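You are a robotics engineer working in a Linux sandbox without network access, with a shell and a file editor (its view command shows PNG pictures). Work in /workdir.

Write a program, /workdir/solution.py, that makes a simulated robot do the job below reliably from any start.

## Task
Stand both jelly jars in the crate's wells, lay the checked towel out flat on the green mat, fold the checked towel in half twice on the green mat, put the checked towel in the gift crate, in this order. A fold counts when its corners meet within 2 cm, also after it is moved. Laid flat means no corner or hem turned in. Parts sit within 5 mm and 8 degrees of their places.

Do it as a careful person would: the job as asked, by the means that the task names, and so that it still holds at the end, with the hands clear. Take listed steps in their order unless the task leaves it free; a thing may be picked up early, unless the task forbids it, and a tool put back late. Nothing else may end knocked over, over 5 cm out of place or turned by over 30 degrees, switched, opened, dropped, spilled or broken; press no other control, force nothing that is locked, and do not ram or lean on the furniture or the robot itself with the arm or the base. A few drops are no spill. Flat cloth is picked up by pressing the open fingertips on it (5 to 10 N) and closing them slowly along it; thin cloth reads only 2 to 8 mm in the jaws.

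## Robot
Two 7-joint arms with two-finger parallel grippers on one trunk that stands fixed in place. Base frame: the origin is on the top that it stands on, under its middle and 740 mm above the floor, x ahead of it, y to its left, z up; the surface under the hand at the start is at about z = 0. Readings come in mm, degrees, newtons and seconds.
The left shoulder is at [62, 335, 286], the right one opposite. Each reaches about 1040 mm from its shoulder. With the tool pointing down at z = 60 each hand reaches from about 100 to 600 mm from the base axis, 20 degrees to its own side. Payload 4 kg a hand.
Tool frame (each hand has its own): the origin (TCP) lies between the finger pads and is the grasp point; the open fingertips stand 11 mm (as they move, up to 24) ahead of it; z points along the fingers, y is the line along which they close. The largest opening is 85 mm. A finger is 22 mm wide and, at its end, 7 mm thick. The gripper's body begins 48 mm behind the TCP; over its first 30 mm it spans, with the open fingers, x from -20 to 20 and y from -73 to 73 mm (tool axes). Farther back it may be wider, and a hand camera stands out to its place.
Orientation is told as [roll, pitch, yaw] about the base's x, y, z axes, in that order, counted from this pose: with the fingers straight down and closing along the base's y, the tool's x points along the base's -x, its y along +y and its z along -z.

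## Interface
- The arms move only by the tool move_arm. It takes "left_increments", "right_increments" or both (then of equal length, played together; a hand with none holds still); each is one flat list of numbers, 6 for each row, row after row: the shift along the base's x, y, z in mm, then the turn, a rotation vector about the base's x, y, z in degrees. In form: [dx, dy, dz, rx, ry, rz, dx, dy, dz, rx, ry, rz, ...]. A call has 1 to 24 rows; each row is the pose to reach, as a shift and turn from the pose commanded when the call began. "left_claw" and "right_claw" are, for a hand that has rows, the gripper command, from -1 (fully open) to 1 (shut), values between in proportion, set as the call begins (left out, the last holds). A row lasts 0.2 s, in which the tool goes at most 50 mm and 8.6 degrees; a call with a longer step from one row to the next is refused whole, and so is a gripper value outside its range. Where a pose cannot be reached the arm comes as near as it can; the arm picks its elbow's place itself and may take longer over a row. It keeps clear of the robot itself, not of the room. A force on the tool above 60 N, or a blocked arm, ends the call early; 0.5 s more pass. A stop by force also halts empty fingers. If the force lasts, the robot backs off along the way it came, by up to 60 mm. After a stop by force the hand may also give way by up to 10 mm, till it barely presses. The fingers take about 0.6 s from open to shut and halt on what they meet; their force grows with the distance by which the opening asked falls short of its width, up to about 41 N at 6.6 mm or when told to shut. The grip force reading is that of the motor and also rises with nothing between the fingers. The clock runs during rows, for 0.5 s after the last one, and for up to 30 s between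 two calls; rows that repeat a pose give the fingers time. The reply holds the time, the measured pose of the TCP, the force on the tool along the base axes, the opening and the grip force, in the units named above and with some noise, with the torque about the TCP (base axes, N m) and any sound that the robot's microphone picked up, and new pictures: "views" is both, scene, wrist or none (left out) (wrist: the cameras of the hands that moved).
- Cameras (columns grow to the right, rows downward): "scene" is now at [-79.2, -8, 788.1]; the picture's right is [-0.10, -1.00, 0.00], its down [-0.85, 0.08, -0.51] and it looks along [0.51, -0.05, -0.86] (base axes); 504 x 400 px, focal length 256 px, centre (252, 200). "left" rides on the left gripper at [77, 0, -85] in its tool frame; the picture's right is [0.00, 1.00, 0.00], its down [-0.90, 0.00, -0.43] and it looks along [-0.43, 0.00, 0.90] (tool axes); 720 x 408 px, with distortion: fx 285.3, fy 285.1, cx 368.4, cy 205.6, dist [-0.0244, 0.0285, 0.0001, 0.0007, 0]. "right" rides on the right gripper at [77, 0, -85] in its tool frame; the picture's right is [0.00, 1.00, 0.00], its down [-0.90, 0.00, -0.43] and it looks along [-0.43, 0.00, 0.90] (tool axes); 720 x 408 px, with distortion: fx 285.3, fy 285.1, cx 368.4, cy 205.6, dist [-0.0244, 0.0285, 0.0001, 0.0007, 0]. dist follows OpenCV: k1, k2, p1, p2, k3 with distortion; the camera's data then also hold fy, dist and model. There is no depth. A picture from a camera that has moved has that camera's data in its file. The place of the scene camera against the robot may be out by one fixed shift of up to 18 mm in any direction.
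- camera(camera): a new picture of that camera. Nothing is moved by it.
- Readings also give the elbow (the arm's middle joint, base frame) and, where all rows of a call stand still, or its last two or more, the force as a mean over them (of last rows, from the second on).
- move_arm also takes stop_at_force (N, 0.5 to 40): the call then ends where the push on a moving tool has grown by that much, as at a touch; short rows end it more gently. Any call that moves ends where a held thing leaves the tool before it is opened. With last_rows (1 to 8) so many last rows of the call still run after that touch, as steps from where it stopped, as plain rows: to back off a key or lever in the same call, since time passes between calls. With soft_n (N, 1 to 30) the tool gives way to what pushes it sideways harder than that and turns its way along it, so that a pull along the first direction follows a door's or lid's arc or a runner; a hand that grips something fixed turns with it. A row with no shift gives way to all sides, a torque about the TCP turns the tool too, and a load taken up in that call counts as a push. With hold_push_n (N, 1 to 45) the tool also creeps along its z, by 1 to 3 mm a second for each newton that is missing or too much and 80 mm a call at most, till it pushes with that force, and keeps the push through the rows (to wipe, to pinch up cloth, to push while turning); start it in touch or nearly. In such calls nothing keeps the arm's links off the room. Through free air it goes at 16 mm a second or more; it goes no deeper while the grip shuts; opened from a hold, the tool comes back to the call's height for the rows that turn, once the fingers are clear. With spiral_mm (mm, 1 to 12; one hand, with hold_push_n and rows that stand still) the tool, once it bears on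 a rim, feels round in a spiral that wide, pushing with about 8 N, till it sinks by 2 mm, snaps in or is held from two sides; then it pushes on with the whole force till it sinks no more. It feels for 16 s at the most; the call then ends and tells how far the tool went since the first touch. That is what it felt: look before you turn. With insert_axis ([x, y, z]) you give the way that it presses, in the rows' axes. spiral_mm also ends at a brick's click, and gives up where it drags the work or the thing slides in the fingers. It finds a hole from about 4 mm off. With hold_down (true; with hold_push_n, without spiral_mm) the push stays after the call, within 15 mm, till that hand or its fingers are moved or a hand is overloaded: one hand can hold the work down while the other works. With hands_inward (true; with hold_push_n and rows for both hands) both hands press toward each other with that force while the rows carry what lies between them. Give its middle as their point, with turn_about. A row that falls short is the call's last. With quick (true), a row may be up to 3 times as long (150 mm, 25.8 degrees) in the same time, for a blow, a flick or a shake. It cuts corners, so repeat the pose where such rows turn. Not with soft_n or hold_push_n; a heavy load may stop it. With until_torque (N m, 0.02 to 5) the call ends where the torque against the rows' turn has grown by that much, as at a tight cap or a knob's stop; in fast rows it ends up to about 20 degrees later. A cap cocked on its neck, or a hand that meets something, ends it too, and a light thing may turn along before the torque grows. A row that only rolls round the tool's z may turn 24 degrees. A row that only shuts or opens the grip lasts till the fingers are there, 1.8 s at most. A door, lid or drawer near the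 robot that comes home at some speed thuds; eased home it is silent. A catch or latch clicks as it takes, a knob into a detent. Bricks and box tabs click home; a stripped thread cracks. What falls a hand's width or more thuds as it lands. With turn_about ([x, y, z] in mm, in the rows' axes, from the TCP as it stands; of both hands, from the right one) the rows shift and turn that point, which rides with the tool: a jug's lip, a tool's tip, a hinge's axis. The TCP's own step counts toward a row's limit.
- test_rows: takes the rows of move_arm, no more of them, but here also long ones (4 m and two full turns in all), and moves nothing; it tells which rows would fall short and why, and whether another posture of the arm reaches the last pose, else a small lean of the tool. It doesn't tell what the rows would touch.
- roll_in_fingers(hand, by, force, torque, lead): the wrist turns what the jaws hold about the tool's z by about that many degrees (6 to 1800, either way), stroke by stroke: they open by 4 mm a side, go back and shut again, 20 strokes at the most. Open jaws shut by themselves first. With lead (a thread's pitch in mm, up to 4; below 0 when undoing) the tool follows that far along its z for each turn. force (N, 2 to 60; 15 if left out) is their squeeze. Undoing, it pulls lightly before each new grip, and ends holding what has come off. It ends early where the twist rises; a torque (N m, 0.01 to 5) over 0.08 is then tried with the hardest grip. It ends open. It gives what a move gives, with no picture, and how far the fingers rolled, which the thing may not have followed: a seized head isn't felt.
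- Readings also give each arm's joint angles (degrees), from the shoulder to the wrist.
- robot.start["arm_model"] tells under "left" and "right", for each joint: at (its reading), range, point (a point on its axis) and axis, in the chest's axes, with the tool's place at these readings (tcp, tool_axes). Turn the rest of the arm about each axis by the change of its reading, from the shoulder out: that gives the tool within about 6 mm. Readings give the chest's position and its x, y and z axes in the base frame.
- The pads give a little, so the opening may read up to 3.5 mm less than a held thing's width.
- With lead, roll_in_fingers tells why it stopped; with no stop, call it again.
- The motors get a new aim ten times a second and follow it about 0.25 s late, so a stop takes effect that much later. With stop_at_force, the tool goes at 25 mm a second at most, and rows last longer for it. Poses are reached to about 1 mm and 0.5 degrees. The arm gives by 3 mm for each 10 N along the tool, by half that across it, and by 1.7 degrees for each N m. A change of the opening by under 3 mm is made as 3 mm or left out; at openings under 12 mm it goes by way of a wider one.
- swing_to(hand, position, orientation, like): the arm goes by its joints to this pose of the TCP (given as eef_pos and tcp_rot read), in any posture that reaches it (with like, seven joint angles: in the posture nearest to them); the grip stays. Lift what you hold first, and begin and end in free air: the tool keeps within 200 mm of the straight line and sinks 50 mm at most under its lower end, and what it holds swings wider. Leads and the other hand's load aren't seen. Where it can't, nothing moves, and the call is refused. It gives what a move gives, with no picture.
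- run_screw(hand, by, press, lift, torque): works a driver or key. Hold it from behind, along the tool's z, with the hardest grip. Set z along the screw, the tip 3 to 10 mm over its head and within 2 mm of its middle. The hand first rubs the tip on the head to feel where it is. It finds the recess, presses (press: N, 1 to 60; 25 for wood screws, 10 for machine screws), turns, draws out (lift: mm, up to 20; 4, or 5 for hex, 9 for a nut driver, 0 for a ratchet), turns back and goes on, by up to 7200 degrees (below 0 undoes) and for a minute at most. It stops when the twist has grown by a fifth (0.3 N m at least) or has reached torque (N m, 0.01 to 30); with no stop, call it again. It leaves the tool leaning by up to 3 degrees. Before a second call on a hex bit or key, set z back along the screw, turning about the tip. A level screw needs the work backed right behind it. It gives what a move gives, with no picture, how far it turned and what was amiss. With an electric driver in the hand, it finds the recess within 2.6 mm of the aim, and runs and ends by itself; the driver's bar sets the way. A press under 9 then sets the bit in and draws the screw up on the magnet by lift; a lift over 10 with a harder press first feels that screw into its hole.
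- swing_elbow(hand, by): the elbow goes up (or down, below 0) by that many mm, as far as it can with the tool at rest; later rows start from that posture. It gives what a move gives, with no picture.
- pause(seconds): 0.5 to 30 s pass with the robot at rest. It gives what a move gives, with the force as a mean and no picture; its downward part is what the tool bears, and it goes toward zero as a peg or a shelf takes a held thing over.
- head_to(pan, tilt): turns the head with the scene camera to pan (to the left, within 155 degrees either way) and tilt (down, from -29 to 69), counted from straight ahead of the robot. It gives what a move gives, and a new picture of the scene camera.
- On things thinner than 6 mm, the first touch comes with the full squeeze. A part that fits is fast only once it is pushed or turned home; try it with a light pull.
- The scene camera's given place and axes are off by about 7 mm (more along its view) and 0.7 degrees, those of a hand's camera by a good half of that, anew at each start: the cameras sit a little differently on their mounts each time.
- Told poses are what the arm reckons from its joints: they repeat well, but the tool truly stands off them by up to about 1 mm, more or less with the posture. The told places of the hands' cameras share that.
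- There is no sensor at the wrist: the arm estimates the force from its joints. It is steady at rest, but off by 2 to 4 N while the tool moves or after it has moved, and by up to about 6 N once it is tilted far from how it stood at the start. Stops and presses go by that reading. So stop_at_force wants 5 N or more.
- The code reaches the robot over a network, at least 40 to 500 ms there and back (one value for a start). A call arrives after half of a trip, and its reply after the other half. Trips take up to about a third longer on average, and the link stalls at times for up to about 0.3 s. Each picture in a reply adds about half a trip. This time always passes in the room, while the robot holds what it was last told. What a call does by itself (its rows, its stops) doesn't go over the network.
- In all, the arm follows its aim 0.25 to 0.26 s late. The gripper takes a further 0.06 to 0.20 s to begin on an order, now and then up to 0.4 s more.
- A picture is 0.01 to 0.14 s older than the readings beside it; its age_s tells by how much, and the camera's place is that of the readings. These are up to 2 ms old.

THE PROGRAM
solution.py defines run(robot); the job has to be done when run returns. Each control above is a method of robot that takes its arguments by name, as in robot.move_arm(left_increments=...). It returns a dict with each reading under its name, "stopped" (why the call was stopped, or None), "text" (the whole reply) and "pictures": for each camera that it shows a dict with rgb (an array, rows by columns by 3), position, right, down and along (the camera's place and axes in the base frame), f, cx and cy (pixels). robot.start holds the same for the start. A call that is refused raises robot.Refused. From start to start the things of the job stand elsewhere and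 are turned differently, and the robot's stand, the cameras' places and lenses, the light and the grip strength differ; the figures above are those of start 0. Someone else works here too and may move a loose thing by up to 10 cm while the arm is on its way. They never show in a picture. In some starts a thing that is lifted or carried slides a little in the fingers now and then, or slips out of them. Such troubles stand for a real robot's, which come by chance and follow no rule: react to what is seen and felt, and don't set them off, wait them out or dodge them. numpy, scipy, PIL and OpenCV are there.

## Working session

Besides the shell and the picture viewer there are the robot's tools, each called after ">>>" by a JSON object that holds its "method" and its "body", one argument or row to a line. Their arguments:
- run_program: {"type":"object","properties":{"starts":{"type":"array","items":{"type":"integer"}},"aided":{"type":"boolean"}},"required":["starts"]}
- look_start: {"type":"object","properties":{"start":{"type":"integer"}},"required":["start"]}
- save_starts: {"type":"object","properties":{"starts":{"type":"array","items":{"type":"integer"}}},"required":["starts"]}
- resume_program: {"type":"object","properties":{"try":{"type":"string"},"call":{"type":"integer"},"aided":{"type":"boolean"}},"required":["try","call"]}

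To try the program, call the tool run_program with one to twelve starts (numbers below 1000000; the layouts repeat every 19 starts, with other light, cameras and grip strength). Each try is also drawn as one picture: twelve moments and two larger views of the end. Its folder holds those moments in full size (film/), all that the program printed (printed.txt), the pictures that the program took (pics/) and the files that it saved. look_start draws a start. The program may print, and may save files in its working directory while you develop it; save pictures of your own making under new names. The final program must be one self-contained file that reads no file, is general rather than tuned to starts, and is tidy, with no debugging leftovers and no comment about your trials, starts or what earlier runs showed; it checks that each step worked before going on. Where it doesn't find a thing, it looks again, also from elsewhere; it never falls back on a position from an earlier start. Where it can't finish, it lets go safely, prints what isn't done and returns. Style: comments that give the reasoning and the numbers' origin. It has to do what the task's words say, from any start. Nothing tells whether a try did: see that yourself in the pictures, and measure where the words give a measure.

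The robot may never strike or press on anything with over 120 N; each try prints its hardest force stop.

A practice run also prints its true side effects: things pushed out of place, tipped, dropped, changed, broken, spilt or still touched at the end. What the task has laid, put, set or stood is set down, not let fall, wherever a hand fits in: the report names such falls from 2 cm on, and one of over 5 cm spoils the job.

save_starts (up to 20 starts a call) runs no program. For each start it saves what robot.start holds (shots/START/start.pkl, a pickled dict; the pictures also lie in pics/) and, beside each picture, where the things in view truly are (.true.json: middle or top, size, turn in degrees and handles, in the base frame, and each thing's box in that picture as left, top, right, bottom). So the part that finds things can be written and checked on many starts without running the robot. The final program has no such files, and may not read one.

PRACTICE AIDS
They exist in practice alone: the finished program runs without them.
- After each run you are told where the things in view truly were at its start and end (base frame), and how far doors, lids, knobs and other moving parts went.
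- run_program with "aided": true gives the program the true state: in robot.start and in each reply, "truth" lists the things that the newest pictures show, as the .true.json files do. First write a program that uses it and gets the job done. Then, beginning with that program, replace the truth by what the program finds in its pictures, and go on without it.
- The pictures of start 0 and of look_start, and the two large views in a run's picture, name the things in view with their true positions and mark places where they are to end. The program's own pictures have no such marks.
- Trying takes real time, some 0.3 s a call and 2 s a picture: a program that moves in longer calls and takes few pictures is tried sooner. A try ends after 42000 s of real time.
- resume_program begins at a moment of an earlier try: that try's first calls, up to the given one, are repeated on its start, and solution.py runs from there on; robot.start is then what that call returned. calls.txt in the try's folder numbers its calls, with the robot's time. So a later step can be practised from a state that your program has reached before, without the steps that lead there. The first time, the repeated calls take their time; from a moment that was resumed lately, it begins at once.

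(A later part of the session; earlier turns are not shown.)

View /workdir/view/t1.png

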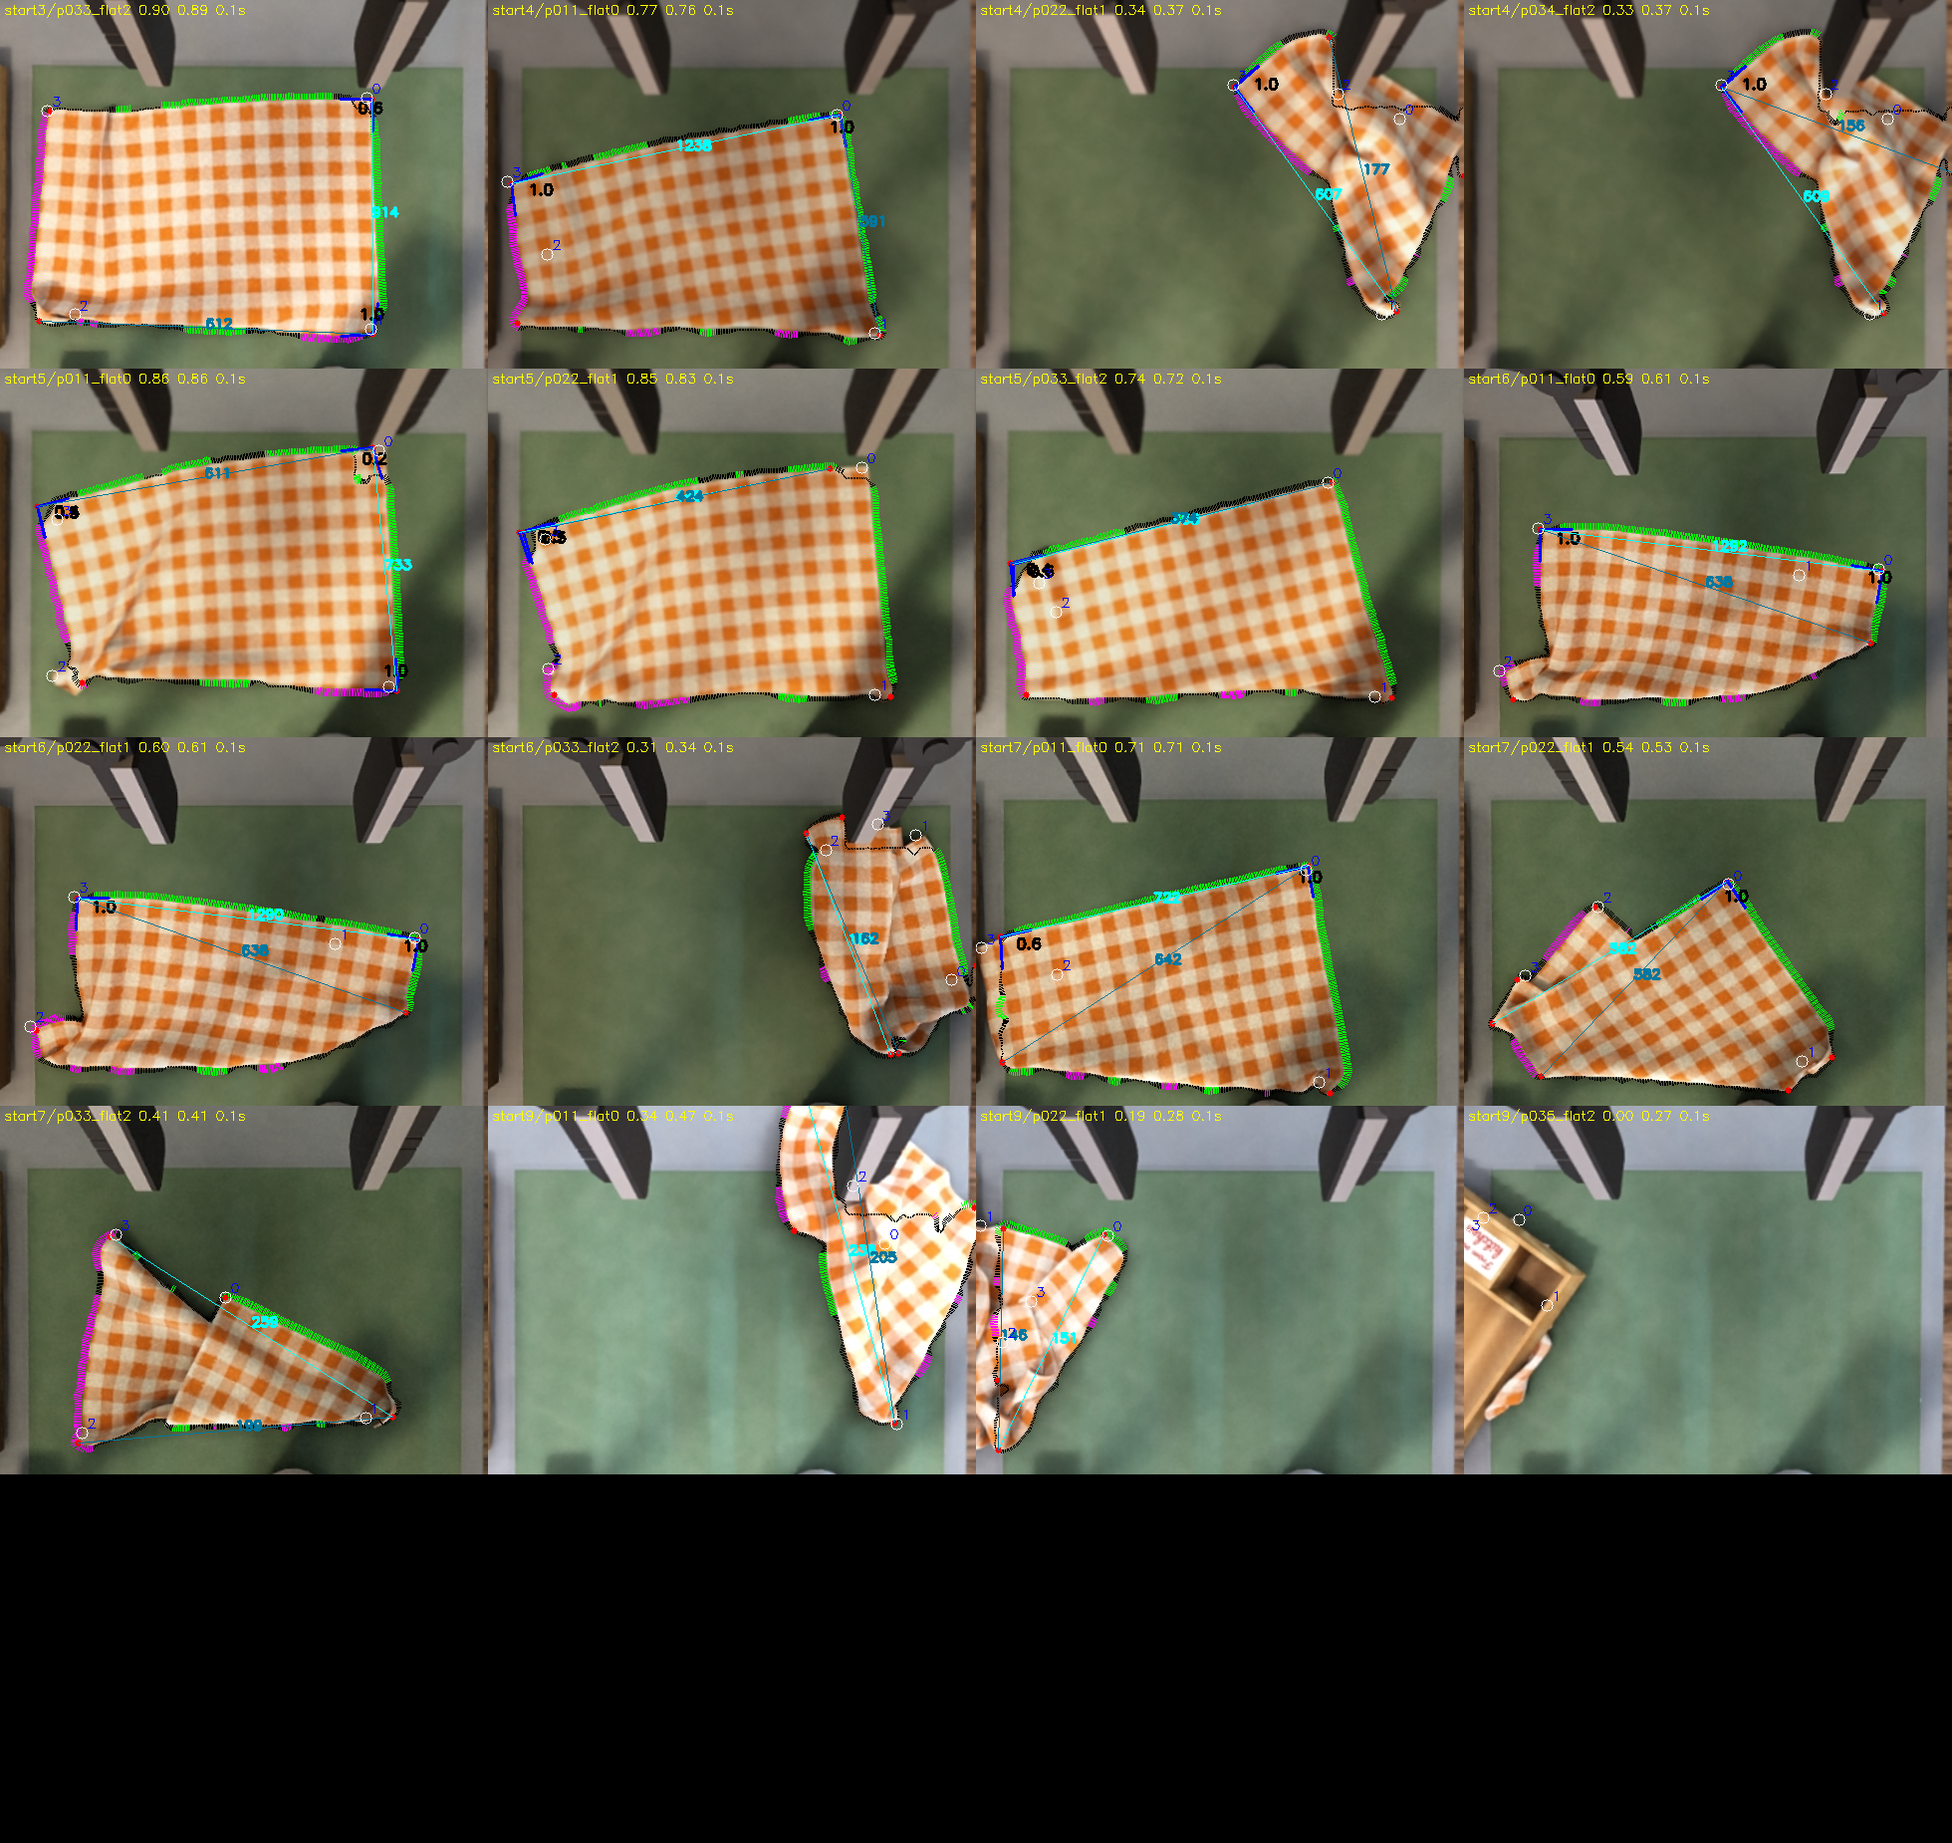

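```bash
cd /workdir && ls -la . src dev view | head -100 && cat src/00_head.py src/10_view.py src/15_kinds.py
```

```text
.:
total 48
drwxr-xr-x  9 agent agent  4096 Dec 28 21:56 .
drwxr-xr-x 22 root  root   4096 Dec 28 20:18 ..
drwxr-xr-x  2 agent agent  4096 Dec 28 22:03 dev
drwxr-xr-x  2 agent agent  4096 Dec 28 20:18 pics
drwxr-xr-x 23 agent agent  4096 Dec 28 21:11 runs
drwxr-xr-x 21 agent agent  4096 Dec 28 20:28 shots
-rw-r--r--  1 agent agent 10154 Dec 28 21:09 solution.py
drwxr-xr-x  2 agent agent  4096 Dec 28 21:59 src
drwxr-xr-x  3 agent agent  4096 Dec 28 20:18 start0
drwxr-xr-x  2 agent agent  4096 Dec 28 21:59 view

dev:
total 92
drwxr-xr-x 2 agent agent 4096 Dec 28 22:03 .
drwxr-xr-x 9 agent agent 4096 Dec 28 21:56 ..
-rw-r--r-- 1 agent agent 1129 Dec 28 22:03 draw.py
-rw-r--r-- 1 agent agent  801 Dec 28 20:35 e1.py
-rw-r--r-- 1 agent agent 2063 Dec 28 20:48 e2.py
-rw-r--r-- 1 agent agent 2048 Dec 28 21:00 e3.py
-rw-r--r-- 1 agent agent 4953 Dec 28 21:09 e4.py
-rw-r--r-- 1 agent agent 1579 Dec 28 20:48 kin.py
-rw-r--r-- 1 agent agent  407 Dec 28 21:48 lg.py
-rw-r--r-- 1 agent agent  670 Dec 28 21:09 m4.py
-rw-r--r-- 1 agent agent 1990 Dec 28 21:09 mock.py
-rw-r--r-- 1 agent agent  638 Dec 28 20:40 mont.py
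-rw-r--r-- 1 agent agent  891 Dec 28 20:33 ov.py
-rw-r--r-- 1 agent agent 1084 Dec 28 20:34 ov2.py
-rw-r--r-- 1 agent agent 1493 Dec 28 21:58 tcal.py
-rw-r--r-- 1 agent agent 1430 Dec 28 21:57 tcal2.py
-rw-r--r-- 1 agent agent  977 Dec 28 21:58 tlid.py
-rw-r--r-- 1 agent agent 1009 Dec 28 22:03 ttow.py
-rw-r--r-- 1 agent agent  906 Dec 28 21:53 vl.py
-rw-r--r-- 1 agent agent 3212 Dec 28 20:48 xlib.py
-rw-r--r-- 1 agent agent 5201 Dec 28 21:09 ylib.py

src:
total 40
drwxr-xr-x 2 agent agent  4096 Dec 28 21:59 .
drwxr-xr-x 9 agent agent  4096 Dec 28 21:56 ..
-rw-r--r-- 1 agent agent  1001 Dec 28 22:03 00_head.py
-rw-r--r-- 1 agent agent 10659 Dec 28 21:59 10_view.py
-rw-r--r-- 1 agent agent   104 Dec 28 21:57 15_kinds.py
-rw-r--r-- 1 agent agent  9931 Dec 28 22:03 20_towel.py

view:
total 26420
drwxr-xr-x 2 agent agent    4096 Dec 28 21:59 .
drwxr-xr-x 9 agent agent    4096 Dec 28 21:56 ..
-rw-r--r-- 1 agent agent 4094364 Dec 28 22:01 a.png
-rw-r--r-- 1 agent agent 3965024 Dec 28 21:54 b.png
-rw-r--r-- 1 agent agent 2123065 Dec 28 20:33 ov0.png
-rw-r--r-- 1 agent agent 2083184 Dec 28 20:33 ov12.png
-rw-r--r-- 1 agent agent  325771 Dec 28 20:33 ov18.png
-rw-r--r-- 1 agent agent 2062614 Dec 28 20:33 ov6.png
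-rw-r--r-- 1 agent agent 4893538 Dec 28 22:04 t0.png
-rw-r--r-- 1 agent agent 3873688 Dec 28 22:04 t1.png
-rw-r--r-- 1 agent agent 2265466 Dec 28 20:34 tw0.png
-rw-r--r-- 1 agent agent 1338840 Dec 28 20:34 tw12.png
"""Stand two jars in the crate's wells, spread the towel on the mat, fold it twice
and lay it in the crate. Lengths are in mm, angles in degrees, all in the base frame."""

import itertools

import cv2
import numpy as np
from scipy import ndimage
from scipy.optimize import least_squares
from scipy.spatial.transform import Rotation


class Box:
    """A kind of rectangular thing: its size, and the mix in which it stands out
    from the grey table by at least twice `contrast`."""

    def __init__(self, size, height, mix, contrast):
        self.size, self.height, self.mix, self.contrast = np.array(size), height, mix, contrast


WORK_AREA = ((0, -750), (800, 600))
FINGER_SHADOWS = [np.array(p) for p in (
    [(215, 232), (295, 232), (295, 300), (270, 385), (480, 385), (445, 300), (445, 232),
     (525, 232), (570, 300), (720, 365), (720, 408), (0, 408), (0, 375), (170, 300)],)]
LABEL_RADIUS, LID_RADIUS = 21.0, 25.5

PERIOD = 36.0

HEM_PHASE = 12.5
TOWEL_LONG, TOWEL_SHORT = 436.0, 297.0

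# ---------------------------------------------------------------- pictures

def unit(v):
    v = np.asarray(v, float)
    return v / (np.linalg.norm(v, axis=-1, keepdims=True) + 1e-12)


def heading(degrees):
    return np.array([np.cos(np.radians(degrees)), np.sin(np.radians(degrees))])


def bearing(v):
    return np.degrees(np.arctan2(v[1], v[0]))


def left_of(v):
    return np.asarray(v)[..., ::-1] * [-1, 1]


def dist(a, b):
    return np.linalg.norm(np.subtract(a, b), axis=-1)


def at_height(xy, z):
    xy = np.asarray(xy, float)
    return np.concatenate([xy, np.broadcast_to(z, xy.shape[:-1])[..., None]], -1)


def placed(pose, local):
    """Table points from points in the frame of a thing at pose (x, y, turn)."""
    along = heading(pose[2])
    return pose[:2] + np.asarray(local, float) @ [along, left_of(along)]


def disc(radius):
    return cv2.getStructuringElement(cv2.MORPH_ELLIPSE, (2 * int(radius) + 1,) * 2)


def blur(image, sigma):
    return cv2.GaussianBlur(np.asarray(image, np.float32), (0, 0), sigma)


class View:
    """A picture and its camera. Colours are compared as logarithms of channel
    ratios, which shadows and exposure leave alone."""

    def __init__(self, picture, camera, mount=np.zeros(6)):
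        self.camera = camera
        self.told_place = np.array(picture["position"], float)
        self.told_axes = np.array([picture[k] for k in ("right", "down", "along")], float)
        self.focal = np.array([picture["f"], picture.get("fy", picture["f"])])
        self.centre = np.array([picture["cx"], picture["cy"]])
        self.lens = list(picture.get("dist", [0.0] * 5))
        self.rgb = np.asarray(picture["rgb"], np.float32)
        self.clear = np.ones(self.rgb.shape[:2], np.float32)
        if camera != "scene":
            for finger in FINGER_SHADOWS:
                cv2.fillPoly(self.clear, [finger], 0.0)
        self.set_mount(mount)

    def set_mount(self, mount):
        """Correct the told pose by a shift (mm) and turn (degrees) in camera axes."""
        self.place = self.told_place + mount[:3] @ self.told_axes
        self.axes = Rotation.from_rotvec(mount[3:], degrees=True).as_matrix() @ self.told_axes

    def pixels(self, points):
        ray = (points - self.place) @ self.axes.T
        x, y = np.moveaxis(ray[..., :2] / np.maximum(ray[..., 2:], 1.0), -1, 0)
        k1, k2, p1, p2, k3 = self.lens
        r = np.minimum(x * x + y * y, 4.0)
        radial = 1 + r * (k1 + r * (k2 + r * k3))
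        return self.centre + self.focal * np.stack(
            [x * radial + 2 * p1 * x * y + p2 * (r + 2 * x * x),
             y * radial + 2 * p2 * x * y + p1 * (r + 2 * y * y)], -1)

    def sample(self, points):
        """The colours at a 2-D array of base points, and which of them are in sight."""
        uv = self.pixels(points).astype(np.float32)
        rgb = cv2.remap(self.rgb, uv, None, cv2.INTER_LINEAR, borderMode=cv2.BORDER_REPLICATE)
        return rgb, cv2.remap(self.clear, uv, None, cv2.INTER_LINEAR) > 0.99


def log_ratio(rgb, over, under):
    # The offset keeps the grain of dark pixels from looking like colour.
    return np.log((rgb[..., over] + 6) / (rgb[..., under] + 6))


def share(rgb, mix):
    """A mix of the channels relative to the brightness."""
    return rgb @ np.float32(mix) / (rgb.mean(-1) + 6)


class Plan:
    """A view redrawn as seen from straight above on the plane at height z;
    columns run along x and rows along y."""

    def __init__(self, view, low, high, z, step):
        self.low, self.step = np.array(low, float), step
        xs, ys = (np.arange(a, b, step) for a, b in zip(low, high))
        self.xy = np.stack(np.meshgrid(xs, ys), -1)
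        self.rgb, self.seen = view.sample(at_height(self.xy, z))

    def read(self, image, xy):
        index = (np.asarray(xy) - self.low) / self.step
        flat = ndimage.map_coordinates(np.asarray(image, np.float32),
                                       index.reshape(-1, 2).T[::-1], order=1)
        return flat.reshape(index.shape[:-1])

    def inside(self, pose, size):
        along = heading(pose[2])
        local = (self.xy - pose[:2]) @ np.array([along, left_of(along)]).T
        return (np.abs(local) < np.asarray(size) / 2).all(-1)


# ---------------------------------------------------------------- mat, crate and jars

def find_box(view, kind):
    """The rough pose of the mat or the crate: a patch of its size and colour
    with another colour all round it. None if there is none in the picture."""
    plan = Plan(view, *WORK_AREA, kind.height / 2, 5.0)
    tone = share(plan.rgb, kind.mix)
    vote = np.where(plan.seen, np.clip(tone / kind.contrast - 1, -1, 1), 0)
    reach = np.arange(-70, 71) * plan.step
    grid = np.stack(np.meshgrid(reach, reach), -1)
    best, pose = 0.8, None
    for turn in range(-45, 46, 5):
        out = np.abs(grid @ np.array([heading(turn), left_of(heading(turn))]).T) - kind.size / 2
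        patch, border = out.max(-1) < 0, np.abs(out.max(-1) - 20) < 12
        score = cv2.filter2D(vote, -1, patch / patch.sum() - border / border.sum(),
                             borderType=cv2.BORDER_CONSTANT)
        if score.max() > best:
            best, pose = score.max(), np.r_[plan.xy.reshape(-1, 2)[score.argmax()], turn]
    return pose


def box_outline(kind):
    """Points along a box's upper outer edge in its own frame, and their outward normals."""
    points, normals = [], []
    for normal in np.array([[1.0, 0], [0, 1], [-1, 0], [0, -1]]):
        half = np.abs(left_of(normal)) @ kind.size / 2 - 12
        run = np.arange(-half, half, 8.0)[:, None]
        points += list(normal * kind.size / 2 + run * left_of(normal))
        normals += [normal] * len(run)
    return np.array(points), np.array(normals)


def find_steps(view, mix, points, outward, z, reach, least):
    """How far along `outward` from each point a mix of the channels drops most
    steeply, and whether it drops there by the share `least` of the brightness."""
    offsets = np.arange(-reach - 4, reach + 4.1, 0.5)
    rgb, seen = view.sample(at_height(points[:, None] + offsets[:, None] * outward[:, None], z))
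    level = ndimage.gaussian_filter1d(rgb @ np.float32(mix), 2, axis=1)
    drop = level[:, :-10] - level[:, 10:]
    # The centre of the slope, unlike its peak, stays put in a grainy picture.
    slope = np.maximum(-np.gradient(level, axis=1), 0) ** 2
    slope *= np.abs(np.arange(len(offsets)) - 5 - drop.argmax(1)[:, None]) <= 6
    good = seen.all(1) & (drop.max(1) > least * rgb.mean((1, 2)))
    return slope @ offsets / (slope.sum(1) + 1e-9), good


def fit_boxes(views, boxes, mounts=None):
    """Refine the poses in `boxes` (kind: pose) on their outlines in the views and,
    if `mounts` is given, the hand cameras' mounting errors with them: seen from
    opposite sides, a mounting error shifts an outline in opposite directions.
    Returns the share of each outline's visible points that fits."""
    kinds, cameras = list(boxes), list(mounts or {})

    def unpack(x):
        for i, kind in enumerate(kinds):
            boxes[kind] = x[3 * i:3 * i + 3].copy()
        for camera, mount in zip(cameras, x[3 * len(kinds):].reshape(-1, 6)):
            mounts[camera] = mount.copy()
        for view in views:
            if view.camera in cameras:
                view.set_mount(mounts[view.camera])

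    def misfits(x):
        unpack(x)
        return [((view.pixels(at_height(placed(boxes[kind], local), z)) - found) * across).sum(-1)
                for view, kind, local, z, found, across in edges]

    def residuals(x):
        # The cameras are told to within about 4 mm and 0.4 degrees.
        prior = x[3 * len(kinds):].reshape(-1, 6) / [4, 4, 4, 0.4, 0.4, 0.4]
        misfit = np.concatenate(misfits(x))
        return np.r_[misfit / (1 + (misfit / slack) ** 2) ** 0.35, prior.ravel()]

    x = np.concatenate([boxes[k] for k in kinds] + [mounts[c] for c in cameras])
    for reach, slack in ((22, 4.0), (8, 1.0), (4, 0.5)):
        edges = []
        for view, kind in itertools.product(views, kinds):
            (local, normals), z = box_outline(kind), kind.height
            points = placed(boxes[kind], local)
            outward = placed(boxes[kind], normals) - boxes[kind][:2]
            shift, good = find_steps(view, kind.mix, points, outward, z, reach, kind.contrast)
            found = points + shift[:, None] * outward
            uv = view.pixels(at_height(found, z))
            across = left_of(unit(view.pixels(at_height(found + left_of(outward), z)) - uv))
            edges.append((view, kind, local[good], z, uv[good], across[good]))
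        if sum(len(edge[2]) for edge in edges) < 20:
            return dict.fromkeys(kinds, 0)
        x = least_squares(residuals, x, x_scale="jac", max_nfev=15).x
    fitting = dict.fromkeys(kinds, 0)
    for edge, misfit in zip(edges, misfits(x)):
        fitting[edge[1]] += np.count_nonzero(np.abs(misfit) < 1)
    return fitting


def find_lids(view, low, high, z):
    """The centres of the jar lids at height z: a white label in a gold ring. Glare
    can bleach part of the ring, and there the white ends at the lid's edge instead."""
    plan = Plan(view, low, high, z, 2.0)
    yellow = share(plan.rgb, (0.5, 0.5, -1))
    x, y = np.meshgrid(*[np.arange(-15, 16) * plan.step] * 2)
    radius, sector = np.hypot(x, y), (np.arctan2(y, x) / np.pi * 4) // 1 % 8
    gold = []
    for k in range(8):
        ring = (sector == k) & (radius > LABEL_RADIUS) & (radius < LID_RADIUS)
        label = (sector == k) & (np.abs(radius - LABEL_RADIUS + 6) < 3)
        gold.append(cv2.filter2D(yellow, -1, ring / ring.sum() - label / label.sum()))
    gold = np.sort(gold, 0)
    score = np.minimum(gold, 0.4).mean(0) * (gold[0] > -0.1)
    score *= cv2.erode(plan.seen.astype(np.uint8), disc(13))
    spokes = heading(np.arange(0, 360, 7.5)).T
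    nudges = np.stack(np.meshgrid(*[np.arange(-6, 6.1, 0.25)] * 2), -1).reshape(-1, 1, 2)
    lids = []
    for centre in plan.xy[(score > 0.12) & (score == cv2.dilate(score, disc(15)))]:
        for _ in range(2):
            start = centre + (LABEL_RADIUS + 2) * spokes
            shift, good = find_steps(view, (-0.2, 0, 1), start, spokes, z, 5, 0.1)
            radii = dist(start + shift[:, None] * spokes, centre + nudges)
            off = np.minimum(np.abs(radii - LABEL_RADIUS), np.abs(radii - LID_RADIUS) + 0.2)
            best = (np.minimum(off, 1.5) ** 2 * good).sum(1).argmin()
            centre = centre + nudges[best, 0]
        if (good & (off[best] < 1.2)).mean() > 0.65 and all(dist(centre, c) > 30 for c in lids):
            lids.append(centre)
    return lids


MAT = Box((390.0, 540.0), 2.0, (-0.6, 1, -0.4), 0.1)
CRATE = Box((347.0, 208.0), 40.0, (1, 0, -1), 0.3)
```

```bash
cd /workdir && cat src/20_towel.py && cat dev/ylib.py
```

```text
# ---------------------------------------------------------------- the towel

class Towel:
    """The towel's outline in one view, and which stretches of it are hems."""

    STEP = 2.0  # spacing of the outline's points

    def __init__(self, view, centre, z, keep_out=()):
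        plan = self.plan = Plan(view, np.subtract(centre, (400, 420)), np.add(centre, (400, 420)),
                                z, 1.25)
        self.dye = blur(log_ratio(plan.rgb, 0, 2), 0.8)
        self.mask = self.segment(keep_out)
        self.area = self.mask.sum() * plan.step ** 2
        if self.area > 0:
            self.trace()

    def segment(self, keep_out):
        """The dark checks show as dots of dye that nothing else on the table has.
        All three shades are equally bright in the red channel, so the region is
        grown from the dots up to the strongest edge in that channel."""
        plan, px = self.plan, 1 / self.plan.step
        free = plan.seen.copy()
        for pose, size in keep_out:
            free &= ~plan.inside(pose, size)
        yellow = blur(log_ratio(plan.rgb, 1, 2), 2 * px)
        dots = cv2.morphologyEx(yellow, cv2.MORPH_TOPHAT, disc(15 * px)) > 0.25
        dots &= free & (log_ratio(plan.rgb, 0, 1) > 0.2) & (plan.rgb[..., 0] > 60)
        dots = cv2.morphologyEx(dots.astype(np.uint8), cv2.MORPH_OPEN, disc(2 * px))
        groups, count = ndimage.label(ndimage.distance_transform_edt(1 - dots) < 24 * px)
        if dots.sum() < 600 * px * px:
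            return np.zeros_like(free)
        sizes = [ndimage.label(dots * (groups == k + 1))[1] for k in range(count)]
        dots = dots * (groups == np.argmax(sizes) + 1)
        away = ndimage.distance_transform_edt(1 - dots) * plan.step
        red = blur(plan.rgb[..., 0], 1)
        bright = red / (blur(red * dots, 20 * px) / (blur(dots, 20 * px) + 1e-6) + 1)
        green = blur(share(plan.rgb, MAT.mix), 1) > MAT.contrast
        grey = (away > 35) & (away < 80) & free & ~green
        cast = np.percentile(self.dye[grey], 30) if grey.sum() > 500 else 0.0
        warm = (self.dye > cast + 0.3) & (bright > 0.7) & (away < 28) & ~green & free
        cool = (self.dye < cast + 0.08) & (bright < 0.9)
        seeds = np.zeros(free.shape, np.int32)
        seeds[cv2.erode((green | cool | (bright < 0.4)).astype(np.uint8), disc(1)) > 0] = 1
        seeds[(away > 34) | ~free] = 1
        seeds[cv2.erode(warm.astype(np.uint8), disc(2)) > 0] = 2
        grown = cv2.watershed(np.repeat(red.astype(np.uint8)[..., None], 3, -1), seeds) == 2
        grown = cv2.morphologyEx(grown.astype(np.uint8), cv2.MORPH_CLOSE, disc(3))
        parts, count = ndimage.label(cv2.morphologyEx(grown, cv2.MORPH_OPEN, disc(2)))
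        if count == 0:
            return np.zeros_like(free)
        return ndimage.binary_fill_holes(parts == np.bincount(parts.ravel())[1:].argmax() + 1)

    def trace(self):
        plan = self.plan
        contour = max(cv2.findContours(self.mask.astype(np.uint8), cv2.RETR_EXTERNAL,
                                       cv2.CHAIN_APPROX_NONE)[0], key=len)
        if cv2.contourArea(contour, True) < 0:
            contour = contour[::-1]
        line = ndimage.gaussian_filter1d(plan.low + contour[:, 0] * plan.step, 1.5, 0, mode="wrap")
        along = np.r_[0, np.cumsum(dist(line, np.roll(line, -1, 0)))]
        even = np.arange(0, along[-1], self.STEP)
        line = np.stack([np.interp(even, along[:-1], c, period=along[-1]) for c in line.T], -1)
        self.tangent = unit(np.roll(line, -6, 0) - np.roll(line, 6, 0))
        inward = left_of(self.tangent)
        # The mask ends one pixel short of the edge.
        self.line = line - plan.step * inward
        self.cut = plan.read(plan.seen, self.line - 5 * inward) < 0.5

        # Beside a hem the stripes run parallel to the outline, and a dyed stripe
        # begins right at the hem or half a period in. Folds cut the checks anywhere.
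        depth = np.arange(3, 3 + PERIOD, 1.5)
        strip = np.minimum(plan.read(self.dye, self.line[:, None] + depth[:, None] * inward[:, None]), 1.6)
        strip -= strip.mean(1, keepdims=True)
        span = int(PERIOD / self.STEP)
        wave = ndimage.uniform_filter1d(strip @ np.exp(-2j * np.pi * depth / PERIOD), span, mode="wrap")
        power = ndimage.uniform_filter1d((strip ** 2).sum(1), span, mode="wrap")
        wave *= np.exp(2j * np.pi * HEM_PHASE / PERIOD) / np.sqrt(power * len(depth) / 2 + 1e-6)
        self.hem = np.where(self.cut, 0, wave.real - 0.5 * np.sign(wave.real) * np.minimum(
            np.abs(wave.imag), 2 * np.abs(wave.real)))

    def stretch(self, index, start, end):
        """Indices of the outline from `start` to `end` mm past a point (before it if negative)."""
        steps = np.arange(abs(start), abs(end), self.STEP) / self.STEP
        return (index + np.sign(end) * steps).astype(int) % len(self.line)

    def tips(self):
        """The places where the outline turns outward sharply."""
        line = self.line
        back, on = unit(np.roll(line, 12, 0) - line), unit(np.roll(line, -12, 0) - line)
        turn = np.degrees(np.arctan2((left_of(-back) * on).sum(1), (-back * on).sum(1)))
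        peaks = (turn > 35) & (turn == ndimage.maximum_filter1d(turn, 35, mode="wrap"))
        return [self.tip_at(i) for i in np.flatnonzero(peaks) if not self.cut[i]]

    def tip_at(self, index):
        """A tip is a corner of the towel where two hems meet at a right angle. The
        hems are also tried further out, past a curled or turned-in end."""
        point = self.line[index]
        near = self.plan.xy[self.mask]
        tip = Tip(point, unit(near[dist(near, point) < 55].mean(0) - point))
        for start, end, worth in ((10, 64, 1.0), (35, 95, 0.8), (60, 120, 0.6)):
            sides = [self.stretch(index, sign * start, sign * end) for sign in (1, -1)]
            lines = [fit_line(self.line[side]) for side in sides]
            hems = np.array([direction for _, direction in lines])
            hemlike = min(abs(self.hem[side[7:]].mean()) for side in sides)
            if hemlike < 0.55 or left_of(hems[0]) @ hems[1] < np.cos(np.radians(20)):
                continue
            corner = crossing(*lines)
            gap = dist(self.line, corner).min()
            quality = worth * np.clip((40 - gap) / 34, 0, 1)
            if quality > tip.quality:
                tip = Tip(corner, unit(hems.sum(0)), hems, quality, gap)
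        return tip

    def hem_between(self, a, b):
        """How much of the straight way from a to b has a hem beside it."""
        along = unit(b - a)
        local = (self.line - a) @ np.array([along, left_of(along)]).T
        beside = (local[:, 0] > 0) & (local[:, 0] < dist(a, b)) & (np.abs(local[:, 1]) < 35)
        beside &= np.abs(self.tangent @ along) > 0.9
        return abs(self.hem[beside & (np.abs(self.hem) > 0.55)].sum()) * self.STEP

    def quad(self):
        """The corners of the four straight sides that fit the outline best, in the
        order near right, far right, far left, near left."""
        corners = cv2.boxPoints(cv2.minAreaRect(self.line.astype(np.float32))).astype(float)
        middle = corners.mean(0)
        corners = np.array(sorted(corners, key=lambda c: bearing(c - middle)))
        for band in (25, 8):
            lines = []
            for a, b in zip(corners, np.roll(corners, -1, 0)):
                along = unit(b - a)
                local = (self.line - a) @ np.array([along, left_of(along)]).T
                side = (np.abs(local[:, 1]) < band) & (self.tangent @ along > 0.8)
                lines.append(fit_line(self.line[side]) if side.sum() > 10 else (a, along))
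            corners = np.array([crossing(lines[i - 1], lines[i]) for i in range(4)])
        return corners

    def depth(self, xy):
        """How far inside the outline a point lies."""
        return cv2.pointPolygonTest(self.line.astype(np.float32), tuple(map(float, xy)), True)


class Tip:
    """A point of the outline; `quality` runs from 0 for a mere fold to 1 for a
    corner of the towel that lies flat, and `gap` is how much of a corner is missing."""

    def __init__(self, point, inward, hems=(), quality=0.0, gap=0.0):
        self.point, self.inward, self.hems, self.quality, self.gap = point, inward, hems, quality, gap

    def hem_towards(self, other):
        """The hem that runs from this corner to another point, if one does."""
        along = unit(other.point - self.point)
        return next((hem for hem in self.hems if hem @ along > np.cos(np.radians(25))), None)


def fit_line(points):
    """A point on the line through the points and its direction, from first to last."""
    fit = cv2.fitLine(points.astype(np.float32), cv2.DIST_L1, 0, 0.01, 0.01).ravel().astype(float)
    return fit[2:], fit[:2] * (1 if fit[:2] @ (points[-1] - points[0]) >= 0 else -1)


def crossing(first, second):
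    (a, u), (b, v) = first, second
    return a + u * ((b - a) @ left_of(v)) / (u @ left_of(v) + 1e-9)


def ranked_pairs(towel):
    """Pairs of tips to hold the towel up by, the most promising first.

    Held by two corners of a hem it hangs flat. Held by one corner and a point
    on one of its hems, that corner's other hem hangs straight and offers two
    corners next time. Held by any two far points, it trails a corner."""
    pairs = []
    for a, b in itertools.combinations(towel.tips(), 2):
        span = dist(a.point, b.point)
        ends = [p.quality * (p.hem_towards(q) is not None) for p, q in ((a, b), (b, a))]
        if span > TOWEL_LONG + 25:
            ends = [0, 0]
        whole = [abs(span - side) < 35 for side in (TOWEL_LONG, TOWEL_SHORT)]
        score = 0.5 * span + 0.3 * towel.hem_between(a.point, b.point) + 400 * max(ends)
        score += min(ends) * (600 if whole[0] else 500 if whole[1] else 100)
        if span > 170:
            pairs.append((score, a, b))
    return sorted(pairs, key=lambda pair: -pair[0])


import numpy as np, time, pickle, json
from scipy.spatial.transform import Rotation as Rot
R0=np.diag([-1.,1,-1]); TIP=26.
HANDS=('left','right'); SH={'left':np.array([62.,335,286]),'right':np.array([62.,-335,286])}
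LOG=open('log.txt','w')
def log(*a):
    print(*a,file=LOG,flush=True)
np.set_printoptions(precision=1,suppress=True,linewidth=200)
def unit(v): v=np.array(v,float); return v/np.linalg.norm(v)
def dirv(a): return np.array([np.cos(np.radians(a)),np.sin(np.radians(a))])
def ang(v): return np.degrees(np.arctan2(v[1],v[0]))
def P(xy,z,yaw,lean=(0,0)): return np.array([xy[0],xy[1],z,yaw,lean[0],lean[1]],float)
def frame(q):
    R=(Rot.from_rotvec([-q[5],q[4],0],degrees=True)*Rot.from_euler('z',q[3],degrees=True)).as_matrix()@R0
    return q[:3]-TIP*R[:,2],R
def eye(pos,yaw,pitch):
    q=P([0,0],0,yaw,pitch*dirv(yaw)); p,R=frame(q); q[:3]+=np.array(pos)-(p+R@[77,0,-85]); return q
def claw_for(w): return float(np.clip(1-2*w/85,-1,1))
class B:
    def __init__(s,robot):
        s.r=robot; s.st=robot.start; s.n=0; s.truth={}; s.note(robot.start)
    def note(s,st):
        for t in st.get('truth',[]): s.truth[t['name']+('_top' if t['name']=='gift crate' and 'top' in t else '')]=t
    def tcp(s,h): return np.array(s.st[h+'_eef_pos'],float), Rot.from_euler('xyz',s.st[h+'_tcp_rot'],degrees=True).as_matrix()@R0
    def pose(s,h):
        p,R=s.tcp(h); u=-R[:,2]; t=np.degrees(np.arccos(np.clip(u[2],-1,1))); l=t*u[:2]/max(1e-9,np.hypot(*u[:2]))
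        Y=Rot.from_rotvec([l[1],-l[0],0],degrees=True).as_matrix()@R@R0
        mid=130 if h=='left' else -130
        return P(p+TIP*R[:,2],(p+TIP*R[:,2])[2],(ang(Y[:,0])-mid+180)%360-180+mid,l)
    def upd(s,st,tag=''):
        s.st=st; s.n+=1; s.note(st)
        log(s.n,tag,'t',st['time'],(st['stopped'] or '')[:90],*[f"{h[0]}:{s.pose(h)} F{st[h+'_contact_force']} w{st[h+'_grip_width']}" for h in HANDS], 'wall',round(time.time()%100000))
        if st.get('pictures'):
            t=s.truth['checked towel']; log('     towel',np.array(t['own_corners']).astype(int).tolist(),t['lies_open'],'top',t['top_z'],{k:v for k,v in t.items() if k not in('name','own_corners','lies_open','top_z','centre','corners')}, 'outline',np.array(t['corners']).astype(int).tolist())
            for c,p in st['pictures'].items():
                import cv2
                cv2.imwrite(f'p{s.n:03d}_{tag}_{c}.png',p['rgb'][...,::-1])
                json.dump({'cam':{k:np.array(v).tolist() for k,v in p.items() if k!='rgb'},'truth':st.get('truth')},open(f'p{s.n:03d}_{tag}_{c}.json','w'))
        return st
    def corners(s): return np.array(s.truth['checked towel']['own_corners'],float)
    def move(s,paths,step=45,turn=7.5,w={},tag='',hold=0,views=None,**kw):
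        paths={h:np.vstack([s.pose(h)]+[np.array(q) for q in way]) for h,way in paths.items()}
        L=max(len(v) for v in paths.values())
        paths={h:np.vstack([v]+[v[-1]]*(L-len(v))) for h,v in paths.items()}
        rows={h:[] for h in paths}
        for i in range(L-1):
            n=1
            for v in paths.values():
                d=v[i+1]-v[i]; a=np.hypot(d[3],np.hypot(d[4],d[5]))
                n=max(n,int(np.ceil((np.linalg.norm(d[:3])+TIP*np.radians(np.hypot(d[4],d[5])))/step)),int(np.ceil(a/turn)))
            for h,v in paths.items(): rows[h]+=[frame(v[i]+(v[i+1]-v[i])*k/n) for k in range(1,n+1)]
        for h in rows: rows[h]+=[frame(paths[h][-1])]*hold
        N=len(rows[h]); base={h:s.tcp(h) for h in paths}
        for a in range(0,N,24):
            args=dict(kw)
            if views and a+24>=N: args['views']=views
            for h in paths:
                p0,Ra=base[h]
                args[h+'_increments']=[round(float(v),3) for p,R in rows[h][a:a+24] for v in np.r_[p-p0,Rot.from_matrix(R@Ra.T).as_rotvec(degrees=True)]]
                if h in w: args[h+'_claw']=claw_for(w[h])
                base[h]=rows[h][min(a+24,N)-1]
            s.upd(s.r.move_arm(**args),tag)
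            if s.st['stopped']: break
        for h in paths:
            e=s.pose(h)-paths[h][-1]
            if not s.st['stopped'] and 'hold_push_n' not in kw and np.abs(e).max()>5: log('   SHORT',h,e,s.st['text'].split('\n')[-1][:200])
        return s.st
    def stay(s,hands,n=1,**kw): return s.move({h:[] for h in hands},hold=n,**kw)
    def cam(s,c,tag='cam'): return s.upd(s.r.camera(camera=c),tag)['pictures'][c]
def at(q,z=None,d=(0,0),dl=(0,0),dz=0):
    q=q.copy(); q[:2]+=d; q[4:]+=dl; q[2]+=dz
    if z is not None: q[2]=z
    return q
def reach_lean(h,xy,yaw,pref=0):
    best=None
    for t in range(-45,46):
        q=P(xy,2,yaw,t*dirv(yaw)); p,R=frame(q); r=np.linalg.norm(p-310*R[:,2]-SH[h])
        c=abs(t-pref)+5*max(0,272-r)+5*max(0,r-712)
        if best is None or c<best[0]: best=(c,q)
    return best[1]
def yaw_near(h,d,mid):
    return (ang(d)-90-mid+90)%180-90+mid
def pinch(b,Q,w,tag,z=3,push=7):
    b.move({h:[at(q,70)] for h,q in Q.items()},w={h:w for h in Q},views='wrist',tag=tag+'over')
    b.move({h:[at(q,z+6+11*np.sin(np.radians(np.hypot(*q[4:]))))] for h,q in Q.items()},tag=tag+'down',step=35)
    b.stay(Q,5,hold_push_n=push,tag=tag+'press')
    b.stay(Q,3,w={h:0 for h in Q},hold_push_n=push,views='wrist',tag=tag+'shut')
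```

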